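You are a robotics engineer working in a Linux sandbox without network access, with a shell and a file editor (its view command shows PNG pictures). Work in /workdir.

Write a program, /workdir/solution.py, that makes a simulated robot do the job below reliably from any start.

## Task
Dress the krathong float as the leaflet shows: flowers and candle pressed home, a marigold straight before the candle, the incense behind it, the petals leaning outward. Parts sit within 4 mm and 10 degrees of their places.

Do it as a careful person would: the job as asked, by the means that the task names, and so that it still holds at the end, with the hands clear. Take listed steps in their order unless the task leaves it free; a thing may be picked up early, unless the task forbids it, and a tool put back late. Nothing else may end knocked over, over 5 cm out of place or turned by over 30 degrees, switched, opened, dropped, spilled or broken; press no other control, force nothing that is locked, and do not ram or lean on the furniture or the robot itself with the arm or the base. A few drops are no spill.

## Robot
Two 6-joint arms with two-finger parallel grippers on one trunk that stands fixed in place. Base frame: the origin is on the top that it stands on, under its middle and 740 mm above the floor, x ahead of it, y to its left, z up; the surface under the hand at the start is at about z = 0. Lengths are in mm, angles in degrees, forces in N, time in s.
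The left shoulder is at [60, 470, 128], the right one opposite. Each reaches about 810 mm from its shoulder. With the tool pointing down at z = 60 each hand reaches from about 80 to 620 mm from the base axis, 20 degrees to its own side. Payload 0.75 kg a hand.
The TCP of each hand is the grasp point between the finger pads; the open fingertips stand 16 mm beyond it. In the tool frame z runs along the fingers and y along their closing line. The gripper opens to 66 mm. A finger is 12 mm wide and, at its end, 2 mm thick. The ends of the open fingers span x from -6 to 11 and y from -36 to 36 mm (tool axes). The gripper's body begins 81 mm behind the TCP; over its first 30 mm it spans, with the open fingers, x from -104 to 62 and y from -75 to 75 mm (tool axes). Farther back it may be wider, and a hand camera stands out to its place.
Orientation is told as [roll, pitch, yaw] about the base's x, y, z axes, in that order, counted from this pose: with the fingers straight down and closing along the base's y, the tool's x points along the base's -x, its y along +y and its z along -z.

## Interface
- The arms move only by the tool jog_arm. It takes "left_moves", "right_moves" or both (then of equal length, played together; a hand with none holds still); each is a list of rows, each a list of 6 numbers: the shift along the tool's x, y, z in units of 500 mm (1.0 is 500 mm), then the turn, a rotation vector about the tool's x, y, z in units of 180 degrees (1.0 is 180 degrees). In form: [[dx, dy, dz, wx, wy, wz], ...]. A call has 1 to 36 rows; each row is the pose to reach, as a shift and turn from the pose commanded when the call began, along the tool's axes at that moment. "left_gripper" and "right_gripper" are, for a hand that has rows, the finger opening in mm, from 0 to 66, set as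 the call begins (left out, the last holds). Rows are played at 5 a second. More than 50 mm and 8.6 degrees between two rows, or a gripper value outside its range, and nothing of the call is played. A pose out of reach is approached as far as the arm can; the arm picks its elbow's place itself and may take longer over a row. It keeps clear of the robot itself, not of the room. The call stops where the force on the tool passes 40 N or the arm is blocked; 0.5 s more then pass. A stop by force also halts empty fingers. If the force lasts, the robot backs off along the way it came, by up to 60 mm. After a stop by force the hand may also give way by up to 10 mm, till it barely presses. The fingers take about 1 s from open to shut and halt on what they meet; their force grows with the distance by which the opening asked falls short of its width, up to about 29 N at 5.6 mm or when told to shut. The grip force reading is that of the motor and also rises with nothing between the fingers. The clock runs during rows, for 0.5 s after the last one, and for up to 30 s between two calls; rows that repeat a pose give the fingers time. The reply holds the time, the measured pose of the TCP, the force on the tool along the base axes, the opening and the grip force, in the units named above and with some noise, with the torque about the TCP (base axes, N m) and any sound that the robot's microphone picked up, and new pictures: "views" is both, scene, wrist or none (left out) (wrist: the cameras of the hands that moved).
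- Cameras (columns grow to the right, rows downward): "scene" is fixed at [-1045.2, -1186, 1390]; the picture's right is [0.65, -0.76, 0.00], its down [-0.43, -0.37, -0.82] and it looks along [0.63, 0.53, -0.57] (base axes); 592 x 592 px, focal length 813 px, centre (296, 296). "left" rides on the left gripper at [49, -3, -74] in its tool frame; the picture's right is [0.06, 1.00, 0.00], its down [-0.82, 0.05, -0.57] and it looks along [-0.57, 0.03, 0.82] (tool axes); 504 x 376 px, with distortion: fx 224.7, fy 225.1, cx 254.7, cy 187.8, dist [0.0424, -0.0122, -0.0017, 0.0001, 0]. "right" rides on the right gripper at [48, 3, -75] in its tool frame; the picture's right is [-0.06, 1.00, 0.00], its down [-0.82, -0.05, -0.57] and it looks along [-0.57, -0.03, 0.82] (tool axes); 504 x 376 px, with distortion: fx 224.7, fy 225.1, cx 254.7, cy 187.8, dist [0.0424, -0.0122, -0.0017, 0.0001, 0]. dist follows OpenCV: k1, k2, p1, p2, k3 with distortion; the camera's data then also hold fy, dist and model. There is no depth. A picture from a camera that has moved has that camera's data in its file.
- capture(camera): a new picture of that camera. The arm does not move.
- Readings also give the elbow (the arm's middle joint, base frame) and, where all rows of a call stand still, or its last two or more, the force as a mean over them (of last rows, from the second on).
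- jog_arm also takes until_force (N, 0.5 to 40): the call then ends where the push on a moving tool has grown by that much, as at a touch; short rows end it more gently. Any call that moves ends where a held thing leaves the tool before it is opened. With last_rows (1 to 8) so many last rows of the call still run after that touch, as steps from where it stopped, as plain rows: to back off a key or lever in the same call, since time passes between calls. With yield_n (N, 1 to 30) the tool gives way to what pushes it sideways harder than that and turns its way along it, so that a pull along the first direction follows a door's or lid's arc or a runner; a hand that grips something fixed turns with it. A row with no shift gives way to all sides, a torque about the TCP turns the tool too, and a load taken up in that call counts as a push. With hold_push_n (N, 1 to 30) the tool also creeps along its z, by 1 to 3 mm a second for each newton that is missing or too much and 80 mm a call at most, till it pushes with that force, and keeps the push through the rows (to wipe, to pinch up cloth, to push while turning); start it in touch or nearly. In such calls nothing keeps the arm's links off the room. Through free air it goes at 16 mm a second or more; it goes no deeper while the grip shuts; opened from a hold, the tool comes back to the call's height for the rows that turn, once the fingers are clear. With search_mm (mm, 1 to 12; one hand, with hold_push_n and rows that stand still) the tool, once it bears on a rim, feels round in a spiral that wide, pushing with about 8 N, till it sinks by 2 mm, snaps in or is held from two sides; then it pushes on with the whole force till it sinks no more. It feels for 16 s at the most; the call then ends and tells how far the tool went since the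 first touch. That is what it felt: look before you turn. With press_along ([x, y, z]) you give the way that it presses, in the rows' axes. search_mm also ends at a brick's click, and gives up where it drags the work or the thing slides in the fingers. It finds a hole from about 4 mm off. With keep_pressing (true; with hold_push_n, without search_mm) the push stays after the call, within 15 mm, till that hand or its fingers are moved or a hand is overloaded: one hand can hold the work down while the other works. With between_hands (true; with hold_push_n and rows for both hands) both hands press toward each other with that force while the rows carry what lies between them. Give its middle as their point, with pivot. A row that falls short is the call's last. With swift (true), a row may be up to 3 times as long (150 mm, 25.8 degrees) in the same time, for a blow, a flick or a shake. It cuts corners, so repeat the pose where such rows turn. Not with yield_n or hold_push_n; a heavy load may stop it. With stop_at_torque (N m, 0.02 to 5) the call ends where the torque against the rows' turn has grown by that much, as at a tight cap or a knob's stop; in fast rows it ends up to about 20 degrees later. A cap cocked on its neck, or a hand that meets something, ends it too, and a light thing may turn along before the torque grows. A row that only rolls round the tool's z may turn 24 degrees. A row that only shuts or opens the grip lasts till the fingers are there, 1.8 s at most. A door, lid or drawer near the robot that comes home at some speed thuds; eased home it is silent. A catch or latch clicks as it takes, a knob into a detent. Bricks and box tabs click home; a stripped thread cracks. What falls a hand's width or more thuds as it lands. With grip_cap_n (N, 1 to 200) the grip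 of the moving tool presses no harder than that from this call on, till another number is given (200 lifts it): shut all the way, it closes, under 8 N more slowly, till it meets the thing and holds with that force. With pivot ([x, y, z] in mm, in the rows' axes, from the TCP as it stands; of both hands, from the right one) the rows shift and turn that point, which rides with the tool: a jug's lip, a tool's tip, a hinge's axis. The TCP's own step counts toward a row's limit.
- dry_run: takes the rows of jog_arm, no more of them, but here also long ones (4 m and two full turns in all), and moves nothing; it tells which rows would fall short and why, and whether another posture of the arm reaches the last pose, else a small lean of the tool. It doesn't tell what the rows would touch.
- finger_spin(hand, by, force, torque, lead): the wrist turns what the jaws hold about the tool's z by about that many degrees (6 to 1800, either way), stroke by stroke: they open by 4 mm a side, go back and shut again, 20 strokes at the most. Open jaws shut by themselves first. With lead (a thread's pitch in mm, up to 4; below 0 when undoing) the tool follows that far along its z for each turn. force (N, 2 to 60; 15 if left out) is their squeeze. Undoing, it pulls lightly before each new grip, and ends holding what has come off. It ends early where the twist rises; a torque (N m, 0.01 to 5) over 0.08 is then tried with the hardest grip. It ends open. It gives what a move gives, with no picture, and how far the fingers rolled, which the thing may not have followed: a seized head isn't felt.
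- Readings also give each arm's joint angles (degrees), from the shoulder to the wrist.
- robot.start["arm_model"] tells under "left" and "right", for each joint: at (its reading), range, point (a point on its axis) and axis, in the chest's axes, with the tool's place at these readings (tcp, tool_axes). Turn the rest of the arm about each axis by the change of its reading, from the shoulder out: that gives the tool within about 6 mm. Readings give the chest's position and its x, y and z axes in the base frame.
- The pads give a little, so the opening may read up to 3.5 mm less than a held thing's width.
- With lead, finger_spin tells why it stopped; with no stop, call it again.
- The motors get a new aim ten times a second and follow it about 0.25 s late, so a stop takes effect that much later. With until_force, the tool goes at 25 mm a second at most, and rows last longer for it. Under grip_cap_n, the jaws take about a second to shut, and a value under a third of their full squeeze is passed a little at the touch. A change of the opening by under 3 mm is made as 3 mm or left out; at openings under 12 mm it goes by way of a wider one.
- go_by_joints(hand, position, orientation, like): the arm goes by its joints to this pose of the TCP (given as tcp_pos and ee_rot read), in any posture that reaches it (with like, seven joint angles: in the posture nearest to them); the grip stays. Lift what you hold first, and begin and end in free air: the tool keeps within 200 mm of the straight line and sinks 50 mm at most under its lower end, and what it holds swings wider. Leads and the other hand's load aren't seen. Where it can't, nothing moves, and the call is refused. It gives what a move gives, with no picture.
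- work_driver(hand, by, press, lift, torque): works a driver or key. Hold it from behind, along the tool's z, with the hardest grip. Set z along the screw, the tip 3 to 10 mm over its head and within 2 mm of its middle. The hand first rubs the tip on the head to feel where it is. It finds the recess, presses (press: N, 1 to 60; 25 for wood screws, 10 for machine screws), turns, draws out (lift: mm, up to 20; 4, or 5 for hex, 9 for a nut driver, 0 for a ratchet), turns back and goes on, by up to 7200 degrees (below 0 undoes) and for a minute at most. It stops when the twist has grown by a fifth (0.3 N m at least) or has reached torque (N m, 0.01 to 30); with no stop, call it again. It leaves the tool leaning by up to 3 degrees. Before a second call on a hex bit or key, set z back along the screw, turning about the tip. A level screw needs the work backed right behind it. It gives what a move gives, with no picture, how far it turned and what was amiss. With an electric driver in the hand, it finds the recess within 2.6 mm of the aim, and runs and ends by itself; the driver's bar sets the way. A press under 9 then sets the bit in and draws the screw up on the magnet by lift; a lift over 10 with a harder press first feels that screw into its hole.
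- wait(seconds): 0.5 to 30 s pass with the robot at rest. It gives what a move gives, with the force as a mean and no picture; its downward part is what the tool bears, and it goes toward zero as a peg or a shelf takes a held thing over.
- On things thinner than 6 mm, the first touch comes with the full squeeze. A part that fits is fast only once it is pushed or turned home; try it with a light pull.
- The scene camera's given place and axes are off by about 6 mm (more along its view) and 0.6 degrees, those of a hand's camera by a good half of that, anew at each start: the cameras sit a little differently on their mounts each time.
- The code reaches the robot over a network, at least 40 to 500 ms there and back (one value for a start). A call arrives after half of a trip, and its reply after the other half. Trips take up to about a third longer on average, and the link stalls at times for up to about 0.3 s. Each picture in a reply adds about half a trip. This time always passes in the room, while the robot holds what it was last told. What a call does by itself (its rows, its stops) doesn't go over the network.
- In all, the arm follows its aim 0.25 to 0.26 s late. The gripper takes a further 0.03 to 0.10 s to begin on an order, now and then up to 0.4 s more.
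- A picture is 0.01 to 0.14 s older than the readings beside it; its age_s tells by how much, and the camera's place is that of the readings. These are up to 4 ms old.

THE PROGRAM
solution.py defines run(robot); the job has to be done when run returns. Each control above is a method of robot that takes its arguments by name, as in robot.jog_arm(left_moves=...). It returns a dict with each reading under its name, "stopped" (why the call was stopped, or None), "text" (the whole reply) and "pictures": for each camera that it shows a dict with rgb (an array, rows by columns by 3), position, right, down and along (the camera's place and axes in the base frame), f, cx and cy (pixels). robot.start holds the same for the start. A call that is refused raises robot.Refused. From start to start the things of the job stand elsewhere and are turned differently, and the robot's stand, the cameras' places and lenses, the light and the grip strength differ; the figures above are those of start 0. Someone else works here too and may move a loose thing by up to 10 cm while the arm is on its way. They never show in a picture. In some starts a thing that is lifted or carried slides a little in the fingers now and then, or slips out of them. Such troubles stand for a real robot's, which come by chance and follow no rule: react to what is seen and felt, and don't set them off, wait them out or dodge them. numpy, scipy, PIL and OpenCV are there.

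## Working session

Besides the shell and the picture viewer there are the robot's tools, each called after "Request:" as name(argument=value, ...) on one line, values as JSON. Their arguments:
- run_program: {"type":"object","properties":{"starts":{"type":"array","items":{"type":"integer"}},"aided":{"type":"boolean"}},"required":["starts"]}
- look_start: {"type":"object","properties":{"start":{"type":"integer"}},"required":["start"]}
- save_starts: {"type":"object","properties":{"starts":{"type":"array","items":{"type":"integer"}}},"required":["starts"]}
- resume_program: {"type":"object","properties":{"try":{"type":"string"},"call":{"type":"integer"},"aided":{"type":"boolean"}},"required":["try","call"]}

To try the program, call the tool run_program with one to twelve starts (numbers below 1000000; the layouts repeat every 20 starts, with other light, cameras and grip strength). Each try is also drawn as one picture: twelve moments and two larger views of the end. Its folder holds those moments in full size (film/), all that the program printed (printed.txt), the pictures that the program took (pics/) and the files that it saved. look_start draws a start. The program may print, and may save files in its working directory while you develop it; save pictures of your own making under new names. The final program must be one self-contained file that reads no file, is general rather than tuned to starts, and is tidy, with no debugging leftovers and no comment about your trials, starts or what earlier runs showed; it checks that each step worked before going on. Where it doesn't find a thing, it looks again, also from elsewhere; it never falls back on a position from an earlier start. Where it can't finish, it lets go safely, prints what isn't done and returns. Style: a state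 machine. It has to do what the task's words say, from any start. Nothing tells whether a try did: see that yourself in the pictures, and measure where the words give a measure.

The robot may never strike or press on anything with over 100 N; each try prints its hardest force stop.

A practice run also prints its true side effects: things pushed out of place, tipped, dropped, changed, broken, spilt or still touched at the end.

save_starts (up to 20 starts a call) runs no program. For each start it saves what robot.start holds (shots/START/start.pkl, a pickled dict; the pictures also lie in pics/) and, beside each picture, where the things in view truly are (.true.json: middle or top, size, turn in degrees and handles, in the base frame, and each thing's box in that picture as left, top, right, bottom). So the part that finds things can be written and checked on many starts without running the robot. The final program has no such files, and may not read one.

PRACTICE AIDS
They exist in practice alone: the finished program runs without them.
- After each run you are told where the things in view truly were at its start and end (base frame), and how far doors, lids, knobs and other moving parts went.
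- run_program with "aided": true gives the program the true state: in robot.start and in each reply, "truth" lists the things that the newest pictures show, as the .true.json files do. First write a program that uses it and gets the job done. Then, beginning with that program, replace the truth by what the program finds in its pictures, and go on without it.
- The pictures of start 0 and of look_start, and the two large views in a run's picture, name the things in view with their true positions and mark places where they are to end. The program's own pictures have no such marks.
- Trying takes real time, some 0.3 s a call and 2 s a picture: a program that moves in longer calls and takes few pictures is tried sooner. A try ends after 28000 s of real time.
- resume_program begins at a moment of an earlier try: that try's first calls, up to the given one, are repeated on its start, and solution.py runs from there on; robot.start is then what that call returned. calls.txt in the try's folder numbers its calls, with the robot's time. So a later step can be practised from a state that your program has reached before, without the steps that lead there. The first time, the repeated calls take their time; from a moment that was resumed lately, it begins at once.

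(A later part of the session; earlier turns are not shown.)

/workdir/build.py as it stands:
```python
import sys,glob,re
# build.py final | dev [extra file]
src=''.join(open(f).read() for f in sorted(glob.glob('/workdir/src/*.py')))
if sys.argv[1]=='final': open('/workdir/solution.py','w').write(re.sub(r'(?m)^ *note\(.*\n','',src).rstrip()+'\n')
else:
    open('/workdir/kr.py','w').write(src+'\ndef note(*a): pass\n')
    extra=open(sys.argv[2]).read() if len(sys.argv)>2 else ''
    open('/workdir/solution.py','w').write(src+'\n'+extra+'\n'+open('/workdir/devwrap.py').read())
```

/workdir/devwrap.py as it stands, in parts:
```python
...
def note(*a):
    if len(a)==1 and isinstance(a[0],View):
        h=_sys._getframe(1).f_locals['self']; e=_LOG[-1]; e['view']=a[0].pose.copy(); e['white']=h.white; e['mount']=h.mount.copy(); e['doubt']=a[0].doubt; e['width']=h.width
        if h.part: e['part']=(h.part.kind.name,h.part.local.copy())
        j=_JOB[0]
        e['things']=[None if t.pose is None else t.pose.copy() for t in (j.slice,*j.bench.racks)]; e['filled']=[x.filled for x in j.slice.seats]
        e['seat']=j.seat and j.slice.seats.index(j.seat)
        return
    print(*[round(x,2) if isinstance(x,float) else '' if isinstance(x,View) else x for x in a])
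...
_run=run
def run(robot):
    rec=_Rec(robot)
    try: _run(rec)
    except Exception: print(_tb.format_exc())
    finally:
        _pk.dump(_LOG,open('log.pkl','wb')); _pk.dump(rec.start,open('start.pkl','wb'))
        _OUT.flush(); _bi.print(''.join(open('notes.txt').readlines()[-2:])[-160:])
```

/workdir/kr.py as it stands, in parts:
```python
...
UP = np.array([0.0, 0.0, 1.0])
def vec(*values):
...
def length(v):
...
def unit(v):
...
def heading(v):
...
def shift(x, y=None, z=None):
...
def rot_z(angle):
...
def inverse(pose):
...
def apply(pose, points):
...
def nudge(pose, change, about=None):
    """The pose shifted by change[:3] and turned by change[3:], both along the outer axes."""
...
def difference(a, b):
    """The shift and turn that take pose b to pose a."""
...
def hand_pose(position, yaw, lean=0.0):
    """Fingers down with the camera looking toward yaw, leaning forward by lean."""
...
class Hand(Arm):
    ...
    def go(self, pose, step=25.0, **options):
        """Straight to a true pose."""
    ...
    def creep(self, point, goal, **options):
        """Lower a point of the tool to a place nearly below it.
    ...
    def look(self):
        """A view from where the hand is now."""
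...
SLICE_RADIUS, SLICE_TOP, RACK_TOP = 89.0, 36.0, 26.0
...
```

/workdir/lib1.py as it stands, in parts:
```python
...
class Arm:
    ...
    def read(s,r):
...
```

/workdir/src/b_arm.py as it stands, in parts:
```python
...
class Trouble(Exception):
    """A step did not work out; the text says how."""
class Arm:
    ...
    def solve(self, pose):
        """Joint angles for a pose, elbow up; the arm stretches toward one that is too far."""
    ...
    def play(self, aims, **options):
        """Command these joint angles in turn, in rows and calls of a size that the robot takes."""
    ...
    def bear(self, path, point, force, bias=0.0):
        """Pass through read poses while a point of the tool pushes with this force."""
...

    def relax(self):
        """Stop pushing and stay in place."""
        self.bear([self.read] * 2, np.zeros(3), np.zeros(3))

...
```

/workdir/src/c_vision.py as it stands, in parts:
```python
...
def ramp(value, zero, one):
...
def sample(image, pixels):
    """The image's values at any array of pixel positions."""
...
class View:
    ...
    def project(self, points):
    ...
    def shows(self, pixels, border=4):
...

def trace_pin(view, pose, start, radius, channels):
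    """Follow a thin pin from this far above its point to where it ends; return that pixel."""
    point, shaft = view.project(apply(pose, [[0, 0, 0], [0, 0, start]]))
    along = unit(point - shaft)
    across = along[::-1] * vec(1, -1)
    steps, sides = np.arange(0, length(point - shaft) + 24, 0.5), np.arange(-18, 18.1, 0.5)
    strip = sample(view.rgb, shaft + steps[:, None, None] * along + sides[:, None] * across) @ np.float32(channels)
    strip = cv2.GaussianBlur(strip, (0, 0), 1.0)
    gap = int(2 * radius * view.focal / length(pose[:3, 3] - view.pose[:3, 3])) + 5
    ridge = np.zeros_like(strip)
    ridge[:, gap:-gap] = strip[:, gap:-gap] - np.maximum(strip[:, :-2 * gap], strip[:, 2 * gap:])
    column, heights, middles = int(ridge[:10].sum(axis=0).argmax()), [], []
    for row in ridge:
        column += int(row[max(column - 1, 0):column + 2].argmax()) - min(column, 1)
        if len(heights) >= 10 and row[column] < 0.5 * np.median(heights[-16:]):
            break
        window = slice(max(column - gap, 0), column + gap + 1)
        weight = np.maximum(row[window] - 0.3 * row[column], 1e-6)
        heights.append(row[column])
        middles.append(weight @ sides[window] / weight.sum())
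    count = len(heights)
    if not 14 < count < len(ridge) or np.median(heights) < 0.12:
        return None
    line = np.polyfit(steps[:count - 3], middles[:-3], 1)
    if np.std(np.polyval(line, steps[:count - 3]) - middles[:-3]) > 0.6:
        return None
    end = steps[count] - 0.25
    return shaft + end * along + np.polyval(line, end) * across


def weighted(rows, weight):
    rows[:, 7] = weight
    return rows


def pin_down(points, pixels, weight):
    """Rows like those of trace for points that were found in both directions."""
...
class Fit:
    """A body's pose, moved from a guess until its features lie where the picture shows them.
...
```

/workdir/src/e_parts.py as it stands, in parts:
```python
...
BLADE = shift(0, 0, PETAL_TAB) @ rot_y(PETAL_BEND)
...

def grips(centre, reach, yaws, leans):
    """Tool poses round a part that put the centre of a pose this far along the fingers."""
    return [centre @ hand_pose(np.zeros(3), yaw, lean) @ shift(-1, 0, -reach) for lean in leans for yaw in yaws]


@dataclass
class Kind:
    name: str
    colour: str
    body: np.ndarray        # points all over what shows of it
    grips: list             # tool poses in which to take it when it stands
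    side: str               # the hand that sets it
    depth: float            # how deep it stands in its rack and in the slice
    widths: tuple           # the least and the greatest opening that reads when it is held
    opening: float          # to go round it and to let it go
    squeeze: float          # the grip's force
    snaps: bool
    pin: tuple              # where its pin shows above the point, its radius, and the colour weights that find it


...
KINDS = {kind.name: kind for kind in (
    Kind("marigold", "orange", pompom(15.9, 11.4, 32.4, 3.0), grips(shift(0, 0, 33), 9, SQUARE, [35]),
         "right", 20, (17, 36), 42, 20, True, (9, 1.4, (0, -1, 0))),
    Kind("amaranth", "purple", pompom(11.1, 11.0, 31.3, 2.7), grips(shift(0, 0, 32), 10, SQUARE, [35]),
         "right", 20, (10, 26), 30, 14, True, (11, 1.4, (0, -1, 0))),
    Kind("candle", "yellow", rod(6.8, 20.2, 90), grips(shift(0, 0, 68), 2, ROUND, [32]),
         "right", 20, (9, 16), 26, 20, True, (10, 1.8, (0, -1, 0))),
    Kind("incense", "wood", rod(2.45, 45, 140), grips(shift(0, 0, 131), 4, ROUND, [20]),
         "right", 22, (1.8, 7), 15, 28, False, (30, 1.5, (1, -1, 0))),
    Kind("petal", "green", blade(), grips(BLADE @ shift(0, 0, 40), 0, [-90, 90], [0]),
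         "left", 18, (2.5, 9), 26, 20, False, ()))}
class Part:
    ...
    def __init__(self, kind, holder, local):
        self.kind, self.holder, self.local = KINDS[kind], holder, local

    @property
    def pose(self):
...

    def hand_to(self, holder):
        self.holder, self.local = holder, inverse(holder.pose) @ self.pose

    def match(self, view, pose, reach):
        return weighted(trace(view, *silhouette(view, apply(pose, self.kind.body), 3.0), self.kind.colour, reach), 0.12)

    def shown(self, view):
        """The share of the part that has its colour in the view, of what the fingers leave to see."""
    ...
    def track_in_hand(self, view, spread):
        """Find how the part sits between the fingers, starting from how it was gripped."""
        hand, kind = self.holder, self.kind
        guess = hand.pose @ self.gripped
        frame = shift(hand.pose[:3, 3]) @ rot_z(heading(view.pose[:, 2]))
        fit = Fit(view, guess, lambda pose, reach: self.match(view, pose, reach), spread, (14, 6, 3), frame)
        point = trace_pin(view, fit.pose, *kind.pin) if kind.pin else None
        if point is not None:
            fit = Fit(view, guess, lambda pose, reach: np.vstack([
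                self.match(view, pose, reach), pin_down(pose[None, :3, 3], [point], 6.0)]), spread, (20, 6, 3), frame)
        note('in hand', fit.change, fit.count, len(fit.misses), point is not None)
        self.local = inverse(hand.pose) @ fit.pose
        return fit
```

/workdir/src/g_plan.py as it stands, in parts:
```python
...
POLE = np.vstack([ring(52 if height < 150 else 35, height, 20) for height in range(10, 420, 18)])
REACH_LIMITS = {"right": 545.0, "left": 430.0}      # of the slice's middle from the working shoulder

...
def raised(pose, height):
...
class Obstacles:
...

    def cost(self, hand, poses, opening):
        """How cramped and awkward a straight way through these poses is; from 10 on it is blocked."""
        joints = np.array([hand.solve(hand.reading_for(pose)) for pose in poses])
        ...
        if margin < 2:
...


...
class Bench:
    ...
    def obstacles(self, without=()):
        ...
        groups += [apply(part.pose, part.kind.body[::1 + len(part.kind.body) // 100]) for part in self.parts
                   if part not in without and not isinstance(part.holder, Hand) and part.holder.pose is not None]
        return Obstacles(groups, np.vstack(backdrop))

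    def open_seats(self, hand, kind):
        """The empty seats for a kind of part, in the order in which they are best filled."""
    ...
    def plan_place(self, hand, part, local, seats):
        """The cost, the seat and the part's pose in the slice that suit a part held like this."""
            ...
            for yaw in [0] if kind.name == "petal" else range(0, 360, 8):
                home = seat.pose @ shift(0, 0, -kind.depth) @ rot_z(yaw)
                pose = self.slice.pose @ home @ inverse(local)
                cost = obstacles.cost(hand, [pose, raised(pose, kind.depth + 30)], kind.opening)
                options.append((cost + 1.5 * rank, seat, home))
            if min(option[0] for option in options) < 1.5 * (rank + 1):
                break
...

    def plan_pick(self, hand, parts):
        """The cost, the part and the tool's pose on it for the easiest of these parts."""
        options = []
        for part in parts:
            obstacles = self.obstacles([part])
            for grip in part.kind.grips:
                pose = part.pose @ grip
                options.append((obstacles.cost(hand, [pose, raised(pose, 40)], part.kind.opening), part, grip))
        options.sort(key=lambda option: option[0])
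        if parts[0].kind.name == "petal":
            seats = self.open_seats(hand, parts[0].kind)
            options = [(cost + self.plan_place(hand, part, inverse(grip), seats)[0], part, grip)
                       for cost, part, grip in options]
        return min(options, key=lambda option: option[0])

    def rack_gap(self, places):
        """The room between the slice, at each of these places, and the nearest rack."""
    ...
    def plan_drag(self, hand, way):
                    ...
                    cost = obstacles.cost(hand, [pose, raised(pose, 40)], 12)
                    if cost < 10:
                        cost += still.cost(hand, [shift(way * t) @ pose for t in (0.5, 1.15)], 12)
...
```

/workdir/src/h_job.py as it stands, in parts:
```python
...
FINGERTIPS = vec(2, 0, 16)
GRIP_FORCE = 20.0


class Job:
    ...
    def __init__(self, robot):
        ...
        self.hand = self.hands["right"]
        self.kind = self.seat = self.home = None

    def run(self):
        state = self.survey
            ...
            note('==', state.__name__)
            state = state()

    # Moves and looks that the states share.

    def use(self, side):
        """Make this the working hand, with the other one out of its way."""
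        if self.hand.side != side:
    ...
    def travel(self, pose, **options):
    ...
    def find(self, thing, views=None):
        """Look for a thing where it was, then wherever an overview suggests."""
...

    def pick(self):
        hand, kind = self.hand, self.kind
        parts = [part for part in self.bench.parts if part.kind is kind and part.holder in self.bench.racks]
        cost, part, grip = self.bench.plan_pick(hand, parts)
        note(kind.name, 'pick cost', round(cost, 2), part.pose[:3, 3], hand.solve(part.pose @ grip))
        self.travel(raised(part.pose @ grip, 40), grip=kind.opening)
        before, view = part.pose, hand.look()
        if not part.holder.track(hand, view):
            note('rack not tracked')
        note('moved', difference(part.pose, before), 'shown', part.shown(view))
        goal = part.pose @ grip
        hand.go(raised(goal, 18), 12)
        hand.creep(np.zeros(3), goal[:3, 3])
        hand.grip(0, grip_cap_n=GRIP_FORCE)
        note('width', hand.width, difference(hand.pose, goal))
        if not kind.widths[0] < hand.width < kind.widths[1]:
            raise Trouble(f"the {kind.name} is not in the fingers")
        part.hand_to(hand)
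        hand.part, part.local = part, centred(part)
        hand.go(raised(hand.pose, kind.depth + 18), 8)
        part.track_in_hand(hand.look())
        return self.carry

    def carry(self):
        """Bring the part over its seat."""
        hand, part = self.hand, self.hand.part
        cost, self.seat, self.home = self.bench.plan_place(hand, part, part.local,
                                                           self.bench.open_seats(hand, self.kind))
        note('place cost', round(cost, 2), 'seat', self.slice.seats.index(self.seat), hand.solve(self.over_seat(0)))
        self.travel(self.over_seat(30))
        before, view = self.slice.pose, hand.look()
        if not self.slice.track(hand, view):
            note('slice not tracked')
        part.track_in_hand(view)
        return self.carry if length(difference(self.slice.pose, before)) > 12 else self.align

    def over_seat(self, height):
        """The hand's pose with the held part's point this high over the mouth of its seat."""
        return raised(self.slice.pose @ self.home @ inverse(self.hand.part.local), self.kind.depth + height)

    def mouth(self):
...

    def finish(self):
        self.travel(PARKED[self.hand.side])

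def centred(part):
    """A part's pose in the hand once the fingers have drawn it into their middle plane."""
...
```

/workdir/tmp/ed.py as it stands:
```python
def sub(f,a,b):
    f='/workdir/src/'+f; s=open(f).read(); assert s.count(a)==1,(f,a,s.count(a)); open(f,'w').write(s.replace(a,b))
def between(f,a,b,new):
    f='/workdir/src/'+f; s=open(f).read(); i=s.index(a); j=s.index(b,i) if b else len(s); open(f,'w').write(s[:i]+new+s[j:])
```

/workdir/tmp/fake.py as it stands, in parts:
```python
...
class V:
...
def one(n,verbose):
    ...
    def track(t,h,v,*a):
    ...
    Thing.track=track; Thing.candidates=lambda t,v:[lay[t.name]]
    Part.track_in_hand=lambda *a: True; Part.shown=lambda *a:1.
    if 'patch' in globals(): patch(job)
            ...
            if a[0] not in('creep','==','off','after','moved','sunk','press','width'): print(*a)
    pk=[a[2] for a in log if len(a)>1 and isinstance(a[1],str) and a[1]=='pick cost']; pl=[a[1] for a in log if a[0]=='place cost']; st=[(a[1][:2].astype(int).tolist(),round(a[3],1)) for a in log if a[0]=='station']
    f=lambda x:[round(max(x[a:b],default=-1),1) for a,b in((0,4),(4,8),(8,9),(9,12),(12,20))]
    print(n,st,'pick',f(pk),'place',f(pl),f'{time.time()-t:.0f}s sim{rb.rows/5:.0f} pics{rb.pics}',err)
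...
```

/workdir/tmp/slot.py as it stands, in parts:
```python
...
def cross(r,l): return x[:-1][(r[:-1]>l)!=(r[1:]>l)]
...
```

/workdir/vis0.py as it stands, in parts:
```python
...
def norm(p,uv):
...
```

View /workdir/tmp/a.jpg

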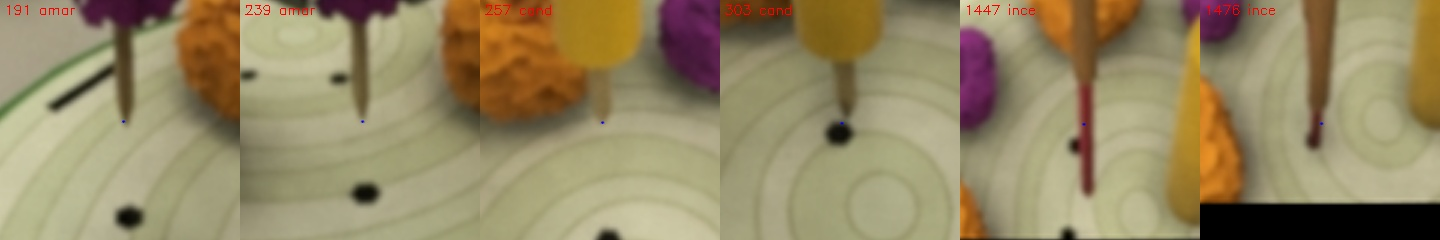

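```bash
cd /workdir/tmp && python - <<'E'
from ed import *
between('c_vision.py','def trace_pin(','def weighted(','''def trace_pin(view, pose, start, radius, channels):
    """Follow a thin pin from this far above its point to where it ends; return that pixel."""
    point, shaft = view.project(apply(pose, [[0, 0, 0], [0, 0, start]]))
    span, along = length(point - shaft), unit(point - shaft)
    across = along[::-1] * vec(1, -1)
    steps, sides = np.arange(0, span + 36, 0.5), np.arange(-20, 20.1, 0.5)
    pixels = shaft + steps[:, None, None] * along + sides[:, None] * across
    strip = cv2.GaussianBlur(sample(view.rgb, pixels) @ np.float32(channels), (0, 0), 1.0)
    gap = int(2 * radius * view.focal / length(pose[:3, 3] - view.pose[:3, 3])) + 5
    beside = np.stack([np.roll(strip, gap, axis=1), np.roll(strip, -gap, axis=1)])
    ridge, step_up = strip - beside.max(axis=0), strip - beside.min(axis=0)
    lines = np.array([first + slope * steps for first in np.arange(-6, 6.1, 0.25)
                      for slope in np.arange(-0.16, 0.17, 0.02)])
    cells = np.stack(np.broadcast_arrays(2 * (lines - sides[0]), 2 * steps), -1)
    on_shaft = steps < max(0.8 * span, 6)
    best = np.maximum(sample(ridge, cells[:, on_shaft]), 0).sum(axis=1).argmax()
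    if np.percentile(sample(ridge, cells[best, on_shaft]), 70) < 0.12:
        return None
    heights = sample(step_up, cells[best])
    level = np.median(heights[on_shaft])
    end = int((heights < 0.5 * level).argmax())
    if end < 10 or heights[end - 8:end].max() > 1.45 * level or not view.shows(pixels[end, 40], 12):
        return None
    return shaft + (steps[end] - 0.25) * along + lines[best, end - 6] * across


''')
f='g_plan.py'
sub(f,'''    def cost(self, hand, poses, opening):''','''    def hidden(self, eye, point):
        """From 0 to 1, how nearly something stands in the line of sight to a point on the slice."""
        offsets = self.points[self.points[:, 2] > SLICE_TOP + 2] - point
        way = unit(eye - point)
        along = np.clip(offsets @ way, 0, length(eye - point))
        return float(ramp(np.linalg.norm(offsets - along[:, None] * way, axis=1).min(), 7, 3))

    def cost(self, hand, poses, opening):''')
sub(f,'''                home = seat.pose @ shift(0, 0, -kind.depth) @ rot_z(yaw)
''','''                home = seat.home @ rot_z(yaw)
''')
sub(f,'''                options.append((cost + 1.5 * rank, seat, home))
''','''                cost += obstacles.hidden((raised(pose, kind.depth + 3) @ hand.mount)[:3, 3],
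                                         (self.slice.pose @ seat.pose)[:3, 3])
                options.append((cost + 1.5 * rank, seat, home))
''')
between(f,'    def plan_pick(','    def rack_gap(','''    def plan_pick(self, hand, parts):
        """The cost, the part and the tool's pose on it that are easiest both to take and to set."""
        options, placing, seats = [], {}, self.open_seats(hand, parts[0].kind)
        for part in parts:
            obstacles = self.obstacles([part])
            for toll, grip in part.kind.grips:
                pose, slant = part.pose @ grip, tuple(np.round(grip[2, :3], 2))
                cost = obstacles.cost(hand, [pose, raised(pose, 25), raised(pose, APPROACH)], part.kind.opening)
                if cost < BLOCKED and slant not in placing:
                    placing[slant] = self.plan_place(hand, part, inverse(grip), seats)[0]
                options.append((toll + cost + placing.get(slant, 0), part, grip))
        return min(options, key=lambda option: option[0])

''')
sub(f,'''REACH_LIMITS =''','''APPROACH = 55.0         # how high over a grip the hand stops to look
BLOCKED = 10.0          # the cost of a way from which on it is not taken
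REACH_LIMITS =''')
sub(f,'''is; from 10 on it is blocked."""''','''is."""''')
sub(f,'if cost < 10:','if cost < BLOCKED:')
f='e_parts.py'
between(f,'def grips(','@dataclass','''def grips(centre, reach, yaws, leans):
    """Tool poses that put a place on a part this far along the fingers, each with a toll for later leans."""
    return [(0.3 * rank, centre @ hand_pose(np.zeros(3), yaw, lean) @ shift(-1, 0, -reach))
            for rank, lean in enumerate(leans) for yaw in yaws]


''')
sub(f,'ROUND, [20])','ROUND, [14, 22, 30])')
sub(f,'[-90, 90], [0])','[-90, 90], [0, 12, 24, -12])')
sub(f,'# tool poses in which to take it when it stands','# tolls and tool poses in which to take it when it stands')
f='h_job.py'
between(f,'    def pick(self):','    def finish(self):','''    def pick(self):
        """Take the easiest part of the kind out of its rack."""
        hand, kind = self.hand, self.kind
        parts = [part for part in self.bench.parts if part.kind is kind and part.holder in self.bench.racks]
        if not parts:
            return self.finish
        cost, part, grip = self.bench.plan_pick(hand, parts)
        note(kind.name, 'pick cost', round(cost, 2), part.pose[:3, 3], hand.solve(part.pose @ grip))
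        if cost >= BLOCKED:
            raise Trouble(f"no {kind.name} can be reached")
        self.travel(raised(part.pose @ grip, APPROACH), grip=kind.opening)
        before, view = part.pose, hand.look()
        if not part.holder.track(hand, view):
            note('rack not tracked')
            self.find(part.holder)
            return self.pick
        note('moved', difference(part.pose, before), 'shown', part.shown(view))
        if length(difference(part.pose, before)) > 12:
            return self.pick
        if part.shown(view) < 0.3:
            part.holder = None
            return self.choose
        goal = part.pose @ grip
        hand.go(raised(goal, 12), 10)
        hand.creep(np.zeros(3), goal[:3, 3])
        if length(hand.pose[:3, 3] - goal[:3, 3]) > 4.5:
            raise Trouble(f"the fingers do not get round the {kind.name}")
        hand.grip(0, grip_cap_n=kind.squeeze)
        note('width', hand.width, difference(hand.pose, goal))
        if not kind.widths[0] < hand.width < kind.widths[1]:
            raise Trouble(f"the {kind.name} is not in the fingers")
        hand.part = part.taken_by(hand, grip[:3, 3])
        hand.go(raised(hand.pose, kind.depth + 15), 7)
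        self.misses = 0
        return self.carry

    def carry(self):
        """Bring the part over its seat."""
        hand, part = self.hand, self.hand.part
        cost, self.seat, self.home = self.bench.plan_place(hand, part, part.local,
                                                           self.bench.open_seats(hand, self.kind))
        note('place cost', round(cost, 2), 'seat', self.slice.seats.index(self.seat), hand.solve(self.over_seat(0)))
        if cost >= BLOCKED:
            raise Trouble(f"no seat for the {self.kind.name} can be reached")
        self.travel(self.over_seat(32))
        before = self.slice.pose
        self.sight()
        return self.carry if length(difference(self.slice.pose, before)) > 12 else self.align

    def over_seat(self, height):
        """The hand's pose with the held part's point this high over the mouth of its seat."""
        return raised(self.slice.pose @ self.home @ inverse(self.hand.part.local), self.kind.depth + height)

    def mouth(self):
        return (self.slice.pose @ self.seat.pose)[:3, 3]

    def offset(self):
        """Where the held part's point is, counted from the mouth of its seat."""
        return self.hand.part.pose[:3, 3] - self.mouth()

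    def sight(self):
        """Find both the slice and the held part in a new view."""
        view = self.hand.look()
        if not self.slice.track(self.hand, view):
            raise Trouble("the slice is not where it was")
        self.hand.part.track_in_hand(view, vec(2, 0.8, 0.7, 1.5, 2.5, 0.5))
        note('off', self.offset(), 'turn', difference(self.hand.part.pose, self.slice.pose @ self.home)[3:])
        return view

    def align(self):
        """Come down on the seat in steps, looking each time."""
        hand, part = self.hand, self.hand.part
        hand.go(self.over_seat(15), 6)
        self.sight()
        hand.creep(part.local[:3, 3], self.mouth() + 6 * UP)
        self.sight()
        return self.enter

    def enter(self):
        """Put the point into the mouth, so lightly that a miss does no harm."""
        hand, point = self.hand, self.hand.part.local[:3, 3]
        aim = self.mouth() + apply(rot_z(137 * self.misses), vec(0.55 * max(self.misses - 1, 0) ** 0.7, 0, 0))
        if length((aim - apply(hand.pose, point))[:2]) > 0.6:
            hand.creep(point, aim + self.offset()[2] * UP)
        hand.creep(point, aim - 3.5 * UP)
        if self.offset()[2] > -2.2:
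            hand.lean_on(2.5)
        note('entered', self.offset(), hand.force)
        return self.sink if self.offset()[2] < -2.2 else self.back_off

    def back_off(self):
        """The point stands on the slice: learn from that how it sits in the hand, and lift it."""
        hand, part = self.hand, self.hand.part
        note('BLOCKED')
        view = self.sight()
        ray = part.pose[:3, 3] - view.pose[:3, 3]
        part.local = inverse(hand.pose) @ shift(-ray * self.offset()[2] / ray[2]) @ part.pose
        part.gripped = part.local
        hand.relax()
        hand.go(raised(hand.pose, 24), 6, touching=True)
        self.misses += 1
        if self.misses > 7:
            raise Trouble(f"the {self.kind.name} does not go in")
        return self.align

    def sink(self):
        """Lower the part to the bottom; one that snaps in is pushed harder until it is heard to."""
        hand, part, kind = self.hand, self.hand.part, self.kind
        line, point, bias = hand.read, part.local[:3, 3], np.zeros(6)
        hand.snapped = False
        hand.go(raised(hand.pose, -kind.depth - self.offset()[2] - 1), 4, touching=True)
        note('sunk', self.offset()[2], hand.force, hand.width)
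        for force in range(7, 40, 4):
            if hand.snapped or not kind.snaps and (force > 7 or self.offset()[2] < 1.5 - kind.depth):
                break
            upright = raised(line, hand.read[2, 3] - line[2, 3])
            bias[3:] += 0.6 * (hand.solve(upright) - hand.solve(hand.read))[3:] * (force > 7)
            hand.bear([upright] * 2, point, -force * UP, bias)
            note('press', force, difference(hand.read, line), hand.force, hand.snapped)
        return self.release

    def release(self):
        hand, part = self.hand, self.hand.part
        hand.relax()
        hand.grip(self.kind.opening)
        hand.part, part.holder, part.local, self.seat.filled = None, self.slice, self.home, True
        hand.go(raised(hand.pose, 45), 10)
        view = hand.look()
        note('after', self.slice.track(hand, view), part.shown(view))
        return self.choose

''')
between(f,'def centred(part)','def run(robot)','')
sub(f,'GRIP_FORCE = 20.0\n','')
sub(f,'''        self.kind = self.seat = self.home = None
''','''        self.kind = self.seat = self.home = None
        self.misses = 0
''')
sub(f,'''            state = state()
''','''            try:
                state = state()
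            except Trouble as trouble:
                note('TROUBLE', trouble)
                return
''')
between('e_parts.py','    def hand_to(','    def match(','''    def taken_by(self, hand, spot):
        """Pass into a hand, whose fingers meet at this spot and draw the part into their middle plane."""
        local = inverse(hand.pose) @ self.pose
        if self.kind.name == "petal":
            face = (local @ BLADE)[:3, 0]
            turn = np.cross(face, vec(0, np.sign(face[1]), 0))
        else:
            turn = np.cross(local[:3, 2], unit(local[:3, 2] * vec(1, 0, 1)))
        spot = apply(local, spot)
        self.holder, self.local = hand, nudge(local, np.r_[0, -spot[1], 0, np.degrees(turn)], spot)
        self.gripped = self.local
        return self

''')
sub('e_parts.py','''        self.kind, self.holder, self.local = KINDS[kind], holder, local
''','''        self.kind, self.holder, self.local = KINDS[kind], holder, local
        self.gripped = None     # how it sat in the hand when that was last sure
''')
sub('b_arm.py','''    def relax(self):''','''    def lean_on(self, depth):
        """Aim the shoulder lower by about this much, to tell a joint that sticks from a touch."""
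        reach = length((self.read[:3, 3] - self.shoulder)[:2])
        self.play([self.solve(self.command) + vec(0, np.degrees(depth / reach), 0, 0, 0, 0)] * 2)

    def relax(self):''')
sub('g_plan.py','and part.holder.pose is not None]','and part.holder and part.holder.pose is not None]')
s=open('/workdir/devwrap.py').read()
s=s.replace("h.part.local.copy())","h.part.local.copy()); e['gripped']=h.part.gripped.copy()").replace("        e['seat']=","        e['racked']=[isinstance(p.holder,Rack) for p in j.bench.parts[:20]]; e['seat']=")
open('/workdir/devwrap.py','w').write(s)
E
cd .. && python build.py dev && cd tmp && python t5.py | cut -c1-100 | head -20; sed -i 's/Part.track_in_hand=lambda \*a: True/Part.track_in_hand=lambda *a,**k: True/; s/round(max(x\[a:b\],default=-1),1)/round(float(max(x[a:b],default=-1)),1)/; s/round(a\[3\],1))/round(float(a[3]),1))/' fake.py; python fake.py 2 4 14 15 | cut -c1-200
```

```text
105 relea True [(1, 3, 68, 0, 7, 4), (3, 3, 140, 2, 5, 0)] 
257 carry True [(46, 47, 76, 1, 3, 0)] ('cand', (63, 68, False))
263 align True [(48, 50, 130, 0, 5, 0)] ('cand', (65, 79, False))
271 align True [(49, 49, 120, 0, 4, 0)] ('cand', (68, 77, False))
279 align True [(46, 45, 122, 1, 4, 0)] ('cand', (65, 73, False))
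287 align True [(47, 44, 119, 0, 4, 0)] ('cand', (61, 65, False))
295 align True [(45, 44, 120, 1, 4, 0)] ('cand', (62, 68, False))
303 align True [(43, 44, 115, 2, 4, 0)] ('cand', (57, 65, False))
311 align True [(40, 40, 125, 2, 4, 0)] ('cand', (65, 76, False))
319 align True [(40, 42, 119, 1, 4, 0)] ('cand', (63, 67, False))
327 align True [(38, 38, 112, 2, 4, 0)] ('cand', (65, 71, False))
1407 align False [(4, 2, 15, 1, 2, 0), (2, 5, 12, 1, 2, 0)] 
1411 align True [(1, 1, 49, 0, 0, 0)] ('cand', (62, 88, False))
1429 carry True [(62, 62, 106, 0, 5, 0)] ('ince', (53, 54, False))
1443 align True [(69, 69, 116, 0, 5, 0)] ('ince', (53, 58, False))
1447 align True [(64, 64, 123, 0, 5, 0)] ('ince', (55, 57, False))
1449 align True [(69, 69, 129, 0, 6, 0)] ('ince', (53, 56, False))
1451 align True [(68, 68, 115, 0, 5, 0)] ('ince', (54, 57, False))
1455 align True [(63, 63, 113, 0, 5, 0)] ('ince', (57, 61, False))
1457 align True [(67, 67, 122, 0, 5, 0)] ('ince', (56, 61, False))
2 [([250, 15], 0.0), ([230, 95], 0.3)] pick [0.6, 1.3, 0.0, 0.0, 0.2] place [0.3, 1.2, 0.0, 0.0, 0.0] 9s sim713 pics126 
4 [([225, 105], 0.2)] pick [0.6, 1.4, 0.0, 0.4, -1.0] place [0.3, 1.2, 0.0, 102.2, -1.0] 4s sim426 pics74 
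14 [([185, 50], 0.2), ([225, 110], 0.3)] pick [0.6, 2.3, 0.0, 0.0, 0.9] place [0.3, 2.0, 0.0, 0.0, 0.0] 9s sim712 pics126 
15 [([225, 90], 0.0)] pick [0.6, 1.8, 0.0, 0.3, 0.5] place [0.3, 1.6, 0.0, 0.1, 0.0] 8s sim690 pics123 
```

```bash
cd /workdir/tmp && python - <<'E'
from ed import *
sub('c_vision.py','''    if end < 10 or heights[end - 8:end].max() > 1.45 * level or not view.shows(pixels[end, 40], 12):
''','''    at_hole = end >= 10 and sum(channels) < 0 and heights[end - 8:end].max() > 1.45 * level
    if end < 10 or at_hole or not view.shows(pixels[end, 40], 12):
''')
between('e_parts.py','        guess = hand.pose @ self.gripped\n',"        note('in hand'",'''        frame = shift(hand.pose[:3, 3]) @ rot_z(heading(view.pose[:, 2]))
        fit = Fit(view, self.pose, lambda pose, reach: self.match(view, pose, reach), spread, (14, 6, 3), frame)
        point = trace_pin(view, fit.pose, *kind.pin) if kind.pin else None
        if point is not None or not kind.pin:
            def match(pose, reach):
                ends = [pin_down(pose[None, :3, 3], [point], 6.0)] if kind.pin else []
                return np.vstack([self.match(view, pose, reach)] + ends)
            fit = Fit(view, hand.pose @ self.gripped, match, spread, (20, 6, 3), frame)
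''')
E
cd .. && python build.py dev && cd tmp && python t5.py | grep -c ince
```

```text
24
```

Request:
run_program(starts=[2,5], aided=true)

```text
start 2: the program ran to its end; ended at 747 s after 510 calls; force stops 0; side effects: none; picture: runs/018_start2/film.png
truly, at the start (base frame, mm): banana trunk slice middle [270.0, 68.0, 18.0], turned 80.0 degrees; folded leaf petal middle [181.0, 343.0, 50.0], turned -101.0 degrees; folded leaf petal middle [165.0, 254.0, 50.0], turned -101.0 degrees; folded leaf petal middle [239.0, 332.0, 50.0], turned -101.0 degrees; folded leaf petal middle [222.0, 243.0, 50.0], turned -101.0 degrees; folded leaf petal middle [296.0, 321.0, 50.0], turned -101.0 degrees; folded leaf petal middle [279.0, 233.0, 50.0], turned -101.0 degrees; folded leaf petal middle [353.0, 311.0, 50.0], turned -101.0 degrees; folded leaf petal middle [336.0, 222.0, 50.0], turned -101.0 degrees; incense stick middle [259.0, -296.0, 74.0], turned -67.0 degrees; incense stick middle [305.0, -277.0, 74.0], turned -67.0 degrees; incense stick middle [351.0, -257.0, 74.0], turned -67.0 degrees; marigold flower middle [258.0, -122.0, 28.0], turned -89.0 degrees; marigold flower middle [313.0, -121.0, 28.0], turned -89.0 degrees; globe amaranth flower middle [314.0, -176.0, 27.0], turned -89.0 degrees; marigold flower middle [368.0, -120.0, 28.0], turned -89.0 degrees
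truly, at the end (base frame, mm): banana trunk slice middle [225.0, 91.0, 18.0], turned 69.0 degrees; folded leaf petal middle [181.0, 339.0, 50.0], turned -100.0 degrees; folded leaf petal middle [166.0, 250.0, 50.0], turned -100.0 degrees; folded leaf petal middle [239.0, 328.0, 50.0], turned -100.0 degrees; folded leaf petal middle [225.0, 238.0, 48.0], turned -100.0 degrees; folded leaf petal middle [296.0, 318.0, 50.0], turned -100.0 degrees; folded leaf petal middle [227.0, 4.0, 60.0], turned 1.0 degrees; folded leaf petal middle [353.0, 308.0, 50.0], turned -100.0 degrees; folded leaf petal middle [288.0, 31.0, 60.0], turned 46.0 degrees; incense stick middle [208.0, 94.0, 84.0], turned -53.0 degrees; incense stick middle [208.0, 75.0, 84.0], turned -19.0 degrees; incense stick middle [221.0, 108.0, 84.0], turned -44.0 degrees; marigold flower middle [245.0, 140.0, 38.0], turned -164.0 degrees; globe amaranth flower middle [247.0, 42.0, 37.0], turned 132.0 degrees; marigold flower middle [176.0, 110.0, 38.0], turned 79.0 degrees; marigold flower middle [206.0, 41.0, 38.0], turned 17.0 degrees
[510] creep [ 4.9  0.3 -0. ] left over [ 1.5 -3.4  9.5]
[510] TROUBLE the fingers do not get round the petal

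start 5: the program ran to its end; ended at 49 s after 28 calls; force stops 0; side effects: none; picture: runs/018_start5/film.png
truly, at the start (base frame, mm): banana trunk slice middle [375.0, 156.0, 18.0], turned 167.0 degrees; folded leaf petal middle [217.0, 412.0, 50.0], turned -82.0 degrees; folded leaf petal middle [230.0, 323.0, 50.0], turned -82.0 degrees; folded leaf petal middle [274.0, 420.0, 50.0], turned -82.0 degrees; folded leaf petal middle [287.0, 331.0, 50.0], turned -82.0 degrees; folded leaf petal middle [331.0, 429.0, 50.0], turned -82.0 degrees; folded leaf petal middle [345.0, 340.0, 50.0], turned -82.0 degrees; folded leaf petal middle [389.0, 437.0, 50.0], turned -82.0 degrees; folded leaf petal middle [402.0, 348.0, 50.0], turned -82.0 degrees; incense stick middle [314.0, -248.0, 74.0], turned -85.0 degrees; incense stick middle [364.0, -244.0, 74.0], turned -85.0 degrees; incense stick middle [414.0, -240.0, 74.0], turned -85.0 degrees; marigold flower middle [283.0, -42.0, 28.0], turned -94.0 degrees; globe amaranth flower middle [279.0, -97.0, 27.0], turned -94.0 degrees; marigold flower middle [338.0, -45.0, 28.0], turned -94.0 degrees; globe amaranth flower middle [334.0, -100.0, 27.0], turned -94.0 degrees
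truly, at the end (base frame, mm): banana trunk slice middle [375.0, 156.0, 18.0], turned 167.0 degrees; folded leaf petal middle [217.0, 412.0, 50.0], turned -82.0 degrees; folded leaf petal middle [230.0, 323.0, 50.0], turned -82.0 degrees; folded leaf petal middle [274.0, 420.0, 50.0], turned -82.0 degrees; folded leaf petal middle [287.0, 331.0, 50.0], turned -82.0 degrees; folded leaf petal middle [331.0, 429.0, 50.0], turned -82.0 degrees; folded leaf petal middle [345.0, 340.0, 50.0], turned -82.0 degrees; folded leaf petal middle [389.0, 437.0, 50.0], turned -82.0 degrees; folded leaf petal middle [402.0, 348.0, 50.0], turned -82.0 degrees; incense stick middle [364.0, -244.0, 74.0], turned -85.0 degrees; incense stick middle [414.0, -240.0, 74.0], turned -85.0 degrees; marigold flower middle [283.0, -42.0, 28.0], turned -94.0 degrees; globe amaranth flower middle [279.0, -97.0, 27.0], turned -94.0 degrees; marigold flower middle [338.0, -45.0, 28.0], turned -94.0 degrees; marigold flower middle [448.0, -53.0, 28.0], turned -94.0 degrees; float candle middle [263.0, -251.0, 55.0], turned -85.0 degrees
[28] slice [361.7 166. ] 169.7 trim [-8.   0.   4.4] n 193 doubt [1.38, 1.02, 1.24, 0.4, 0.39, 0.26]
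[28] TROUBLE there is no clear way for the right hand
```

```bash
cd /workdir/tmp && python sm.py 018_start2; N=../runs/018_start2/notes.txt; grep "entered" $N | awk '{print $1,$3,$4,$5,$6}' | tr -d '[]' | awk '{printf "%s:(%s %s %s) ",$1,$2,$3,$4}'; echo; tail -12 $N | grep -v agree | cut -c1-130; echo; grep "press" $N | head -12 | cut -c1-100; tail -8 ../runs/018_start5/notes.txt | cut -c1-130
```

```text
/018_start2 mari@53 -19.0 27 | mari@78 -19.4 15 | mari@100 b1 -18.9 11 | mari@131 -18.9 27 | amar@156 -18.8 7 | amar@179 -18.7 7 | amar@201 -18.9 7 | amar@222 -18.0 7 | cand@243 b2 -18.2 7 | ince@283 b7 -22.1 | ince@371 b1 -22.0 | ince@400 b3 -17.7 7? | peta@463 -16.7 | peta@484 -18.8 | peta@506 !the fingers do not get round the petal
67:(-0. 0.3 -2.5) 92:(-0.1 -0.8 -7.5) 116:(1.7 2.1 -0.) 124:(1.3 1.6 -3.) 145:(-0.4 0.1 -3.1) 173:(0.7 0.1 -4.6) 195:(-0.6 -0.9 -2.9) 216:(-0.6 0.6 -4.9) 237:(-1.4 0.2 -2.4) 258:(1. 1.6 3.3) 267:(0.7 2.2 -0.2) 277:(0.3 0.2 -3.2) 298:(-1. 2.4 -0.9) 308:(-0.2 2.7 0.) 318:(2.5 3.4 -0.1) 328:(2.3 3.4 -0.4) 338:(0.7 4.4 -0.3) 348:(2.3 3.4 -0.3) 357:(1.6 3.6 0.4) 366:(1.1 0.6 -2.9) 386:(-0.1 3.3 0.4) 395:(-0.1 0.5 -4.) 415:(0.3 4.9 -0.5) 425:(-0.1 1.3 -1.7) 435:(1.6 3.2 1.7) 445:(0.6 0.7 -6.3) 479:(-0.1 -0. -4.9) 501:(-0.6 -1.5 -6.6) 
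[502] == release
[506] slice [217.5  87.3] 67.4 trim [ 0.  -0.2 -0.3] n 53 doubt [1.06, 0.55, 0.64, 0.23, 0.28, 0.47]
[506] after True 0.41
[506] == choose
[506] == pick
[506] petal pick cost 0.01 [224.2 242.9   8. ] [-64.6 -12.7 137.7  16.4  47.   26.6]
[508] petal rack [260.5 277.3] -12.3 trim [-0.1  0.5 -0.2] n 103 doubt [1.12, 0.69, 0.92, 0.32, 0.47, 0.24]
[508] moved [-1.  -3.6  0.   0.   0.  -0.6] shown 0.89
[510] creep [ 4.9  0.3 -0. ] left over [ 1.5 -3.4  9.5]
[510] TROUBLE the fingers do not get round the petal

[69] press 7 [ -0.8  -0.6 -17.   -0.6  -2.    1.1] [-0.3  1.4 10.7] False
[70] press 11 [ -0.8  -0.7 -17.1  -0.6  -2.3   1.5] [-1.2  2.6 14.3] False
[71] press 15 [ -1.   -0.9 -17.4  -0.9  -3.1   2.1] [-2.3  1.2 16.6] False
[72] press 19 [ -0.9  -0.9 -17.5  -0.9  -3.2   2.2] [-0.7  4.8 22. ] False
[73] press 23 [ -0.7  -0.8 -17.3  -0.9  -3.2   2.2] [ 0.8  4.9 24.6] False
[74] press 27 [ -0.7  -1.6 -18.8  -0.9  -3.2   2.2] [ 3.2  9.9 30.3] True
[94] press 7 [  1.2  -0.2 -11.9   1.2   1.3  -1.3] [ 2.9 -0.4 14.6] False
[95] press 11 [  1.5  -0.4 -12.1   1.6   2.   -1.6] [ 3.3 -0.4 18.3] False
[96] press 15 [  0.4  -0.1 -12.5   1.9   2.6  -1.9] [ 5.1  5.4 21.2] True
[126] press 7 [ -0.9   0.6 -16.6  -0.   -2.1   1. ] [-5.  -2.7 12.9] False
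[127] press 11 [ -1.2   0.6 -17.2  -0.1  -3.1   1.5] [-3.4  3.8 15. ] True
[147] press 7 [  0.6   0.  -16.5  -0.6  -1.7   1.7] [-2.3 -0.1 12.1] False
[17] slice [370.9 154.5] 167.0 trim [ 0.2  0.  -0.1] n 280 doubt [0.95, 0.94, 0.66, 0.29, 0.29, 0.14]
[19] agree 70 70 0 70 70
[19] petal rack [314.4 379.5] 8.4 trim [ 1.4 -0.2 -0.1] n 70 doubt [1.89, 2.03, 1.15, 0.56, 0.47, 0.27]
[28] agree 3 87 32 0 20 17
[28] agree 3 72 17 1 20 16
[28] agree 64 81 117 6 20 1
[28] slice [361.7 166. ] 169.7 trim [-8.   0.   4.4] n 193 doubt [1.38, 1.02, 1.24, 0.4, 0.39, 0.26]
[28] TROUBLE there is no clear way for the right hand
```

```bash
cd /workdir && wc -l src/*.py && ls runs | tail -20 && ls tmp
```

```text
  101 src/a_geom.py
  144 src/b_arm.py
  233 src/c_vision.py
  131 src/d_hand.py
  118 src/e_parts.py
  221 src/f_things.py
  213 src/g_plan.py
  263 src/h_job.py
 1424 total
003_start1
004_start10
005_start10
006_start10
007_start10
008_start10
009_start10
010_start10
011_start1
011_start3
011_start6
011_start9
013_start19
014_start0
014_start30
015_start2
016_start2
017_start2
018_start2
018_start5
a.jpg
an1.py
an2.py
an3.py
an4.py
an_survey.py
an_survey2.py
an_survey3.py
an_survey4.py
an_survey5.py
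b.jpg
cls.py
dv.py
ed.py
exp_data.py
exp_survey.py
fake.py
fing.py
fing2.py
fing3.py
grip.py
hd.py
lm.py
m0.jpg
m1.jpg
m2.jpg
m3.jpg
m4.jpg
mm.py
mont.py
obs.pkl
ov.py
partviews.pkl
rackdim.py
rect.py
rp.py
slot.py
sm.py
survey.pkl
t1.py
t2.py
t3.py
t4.py
t5.py
tipz.py
tr.py
truth.pkl
```

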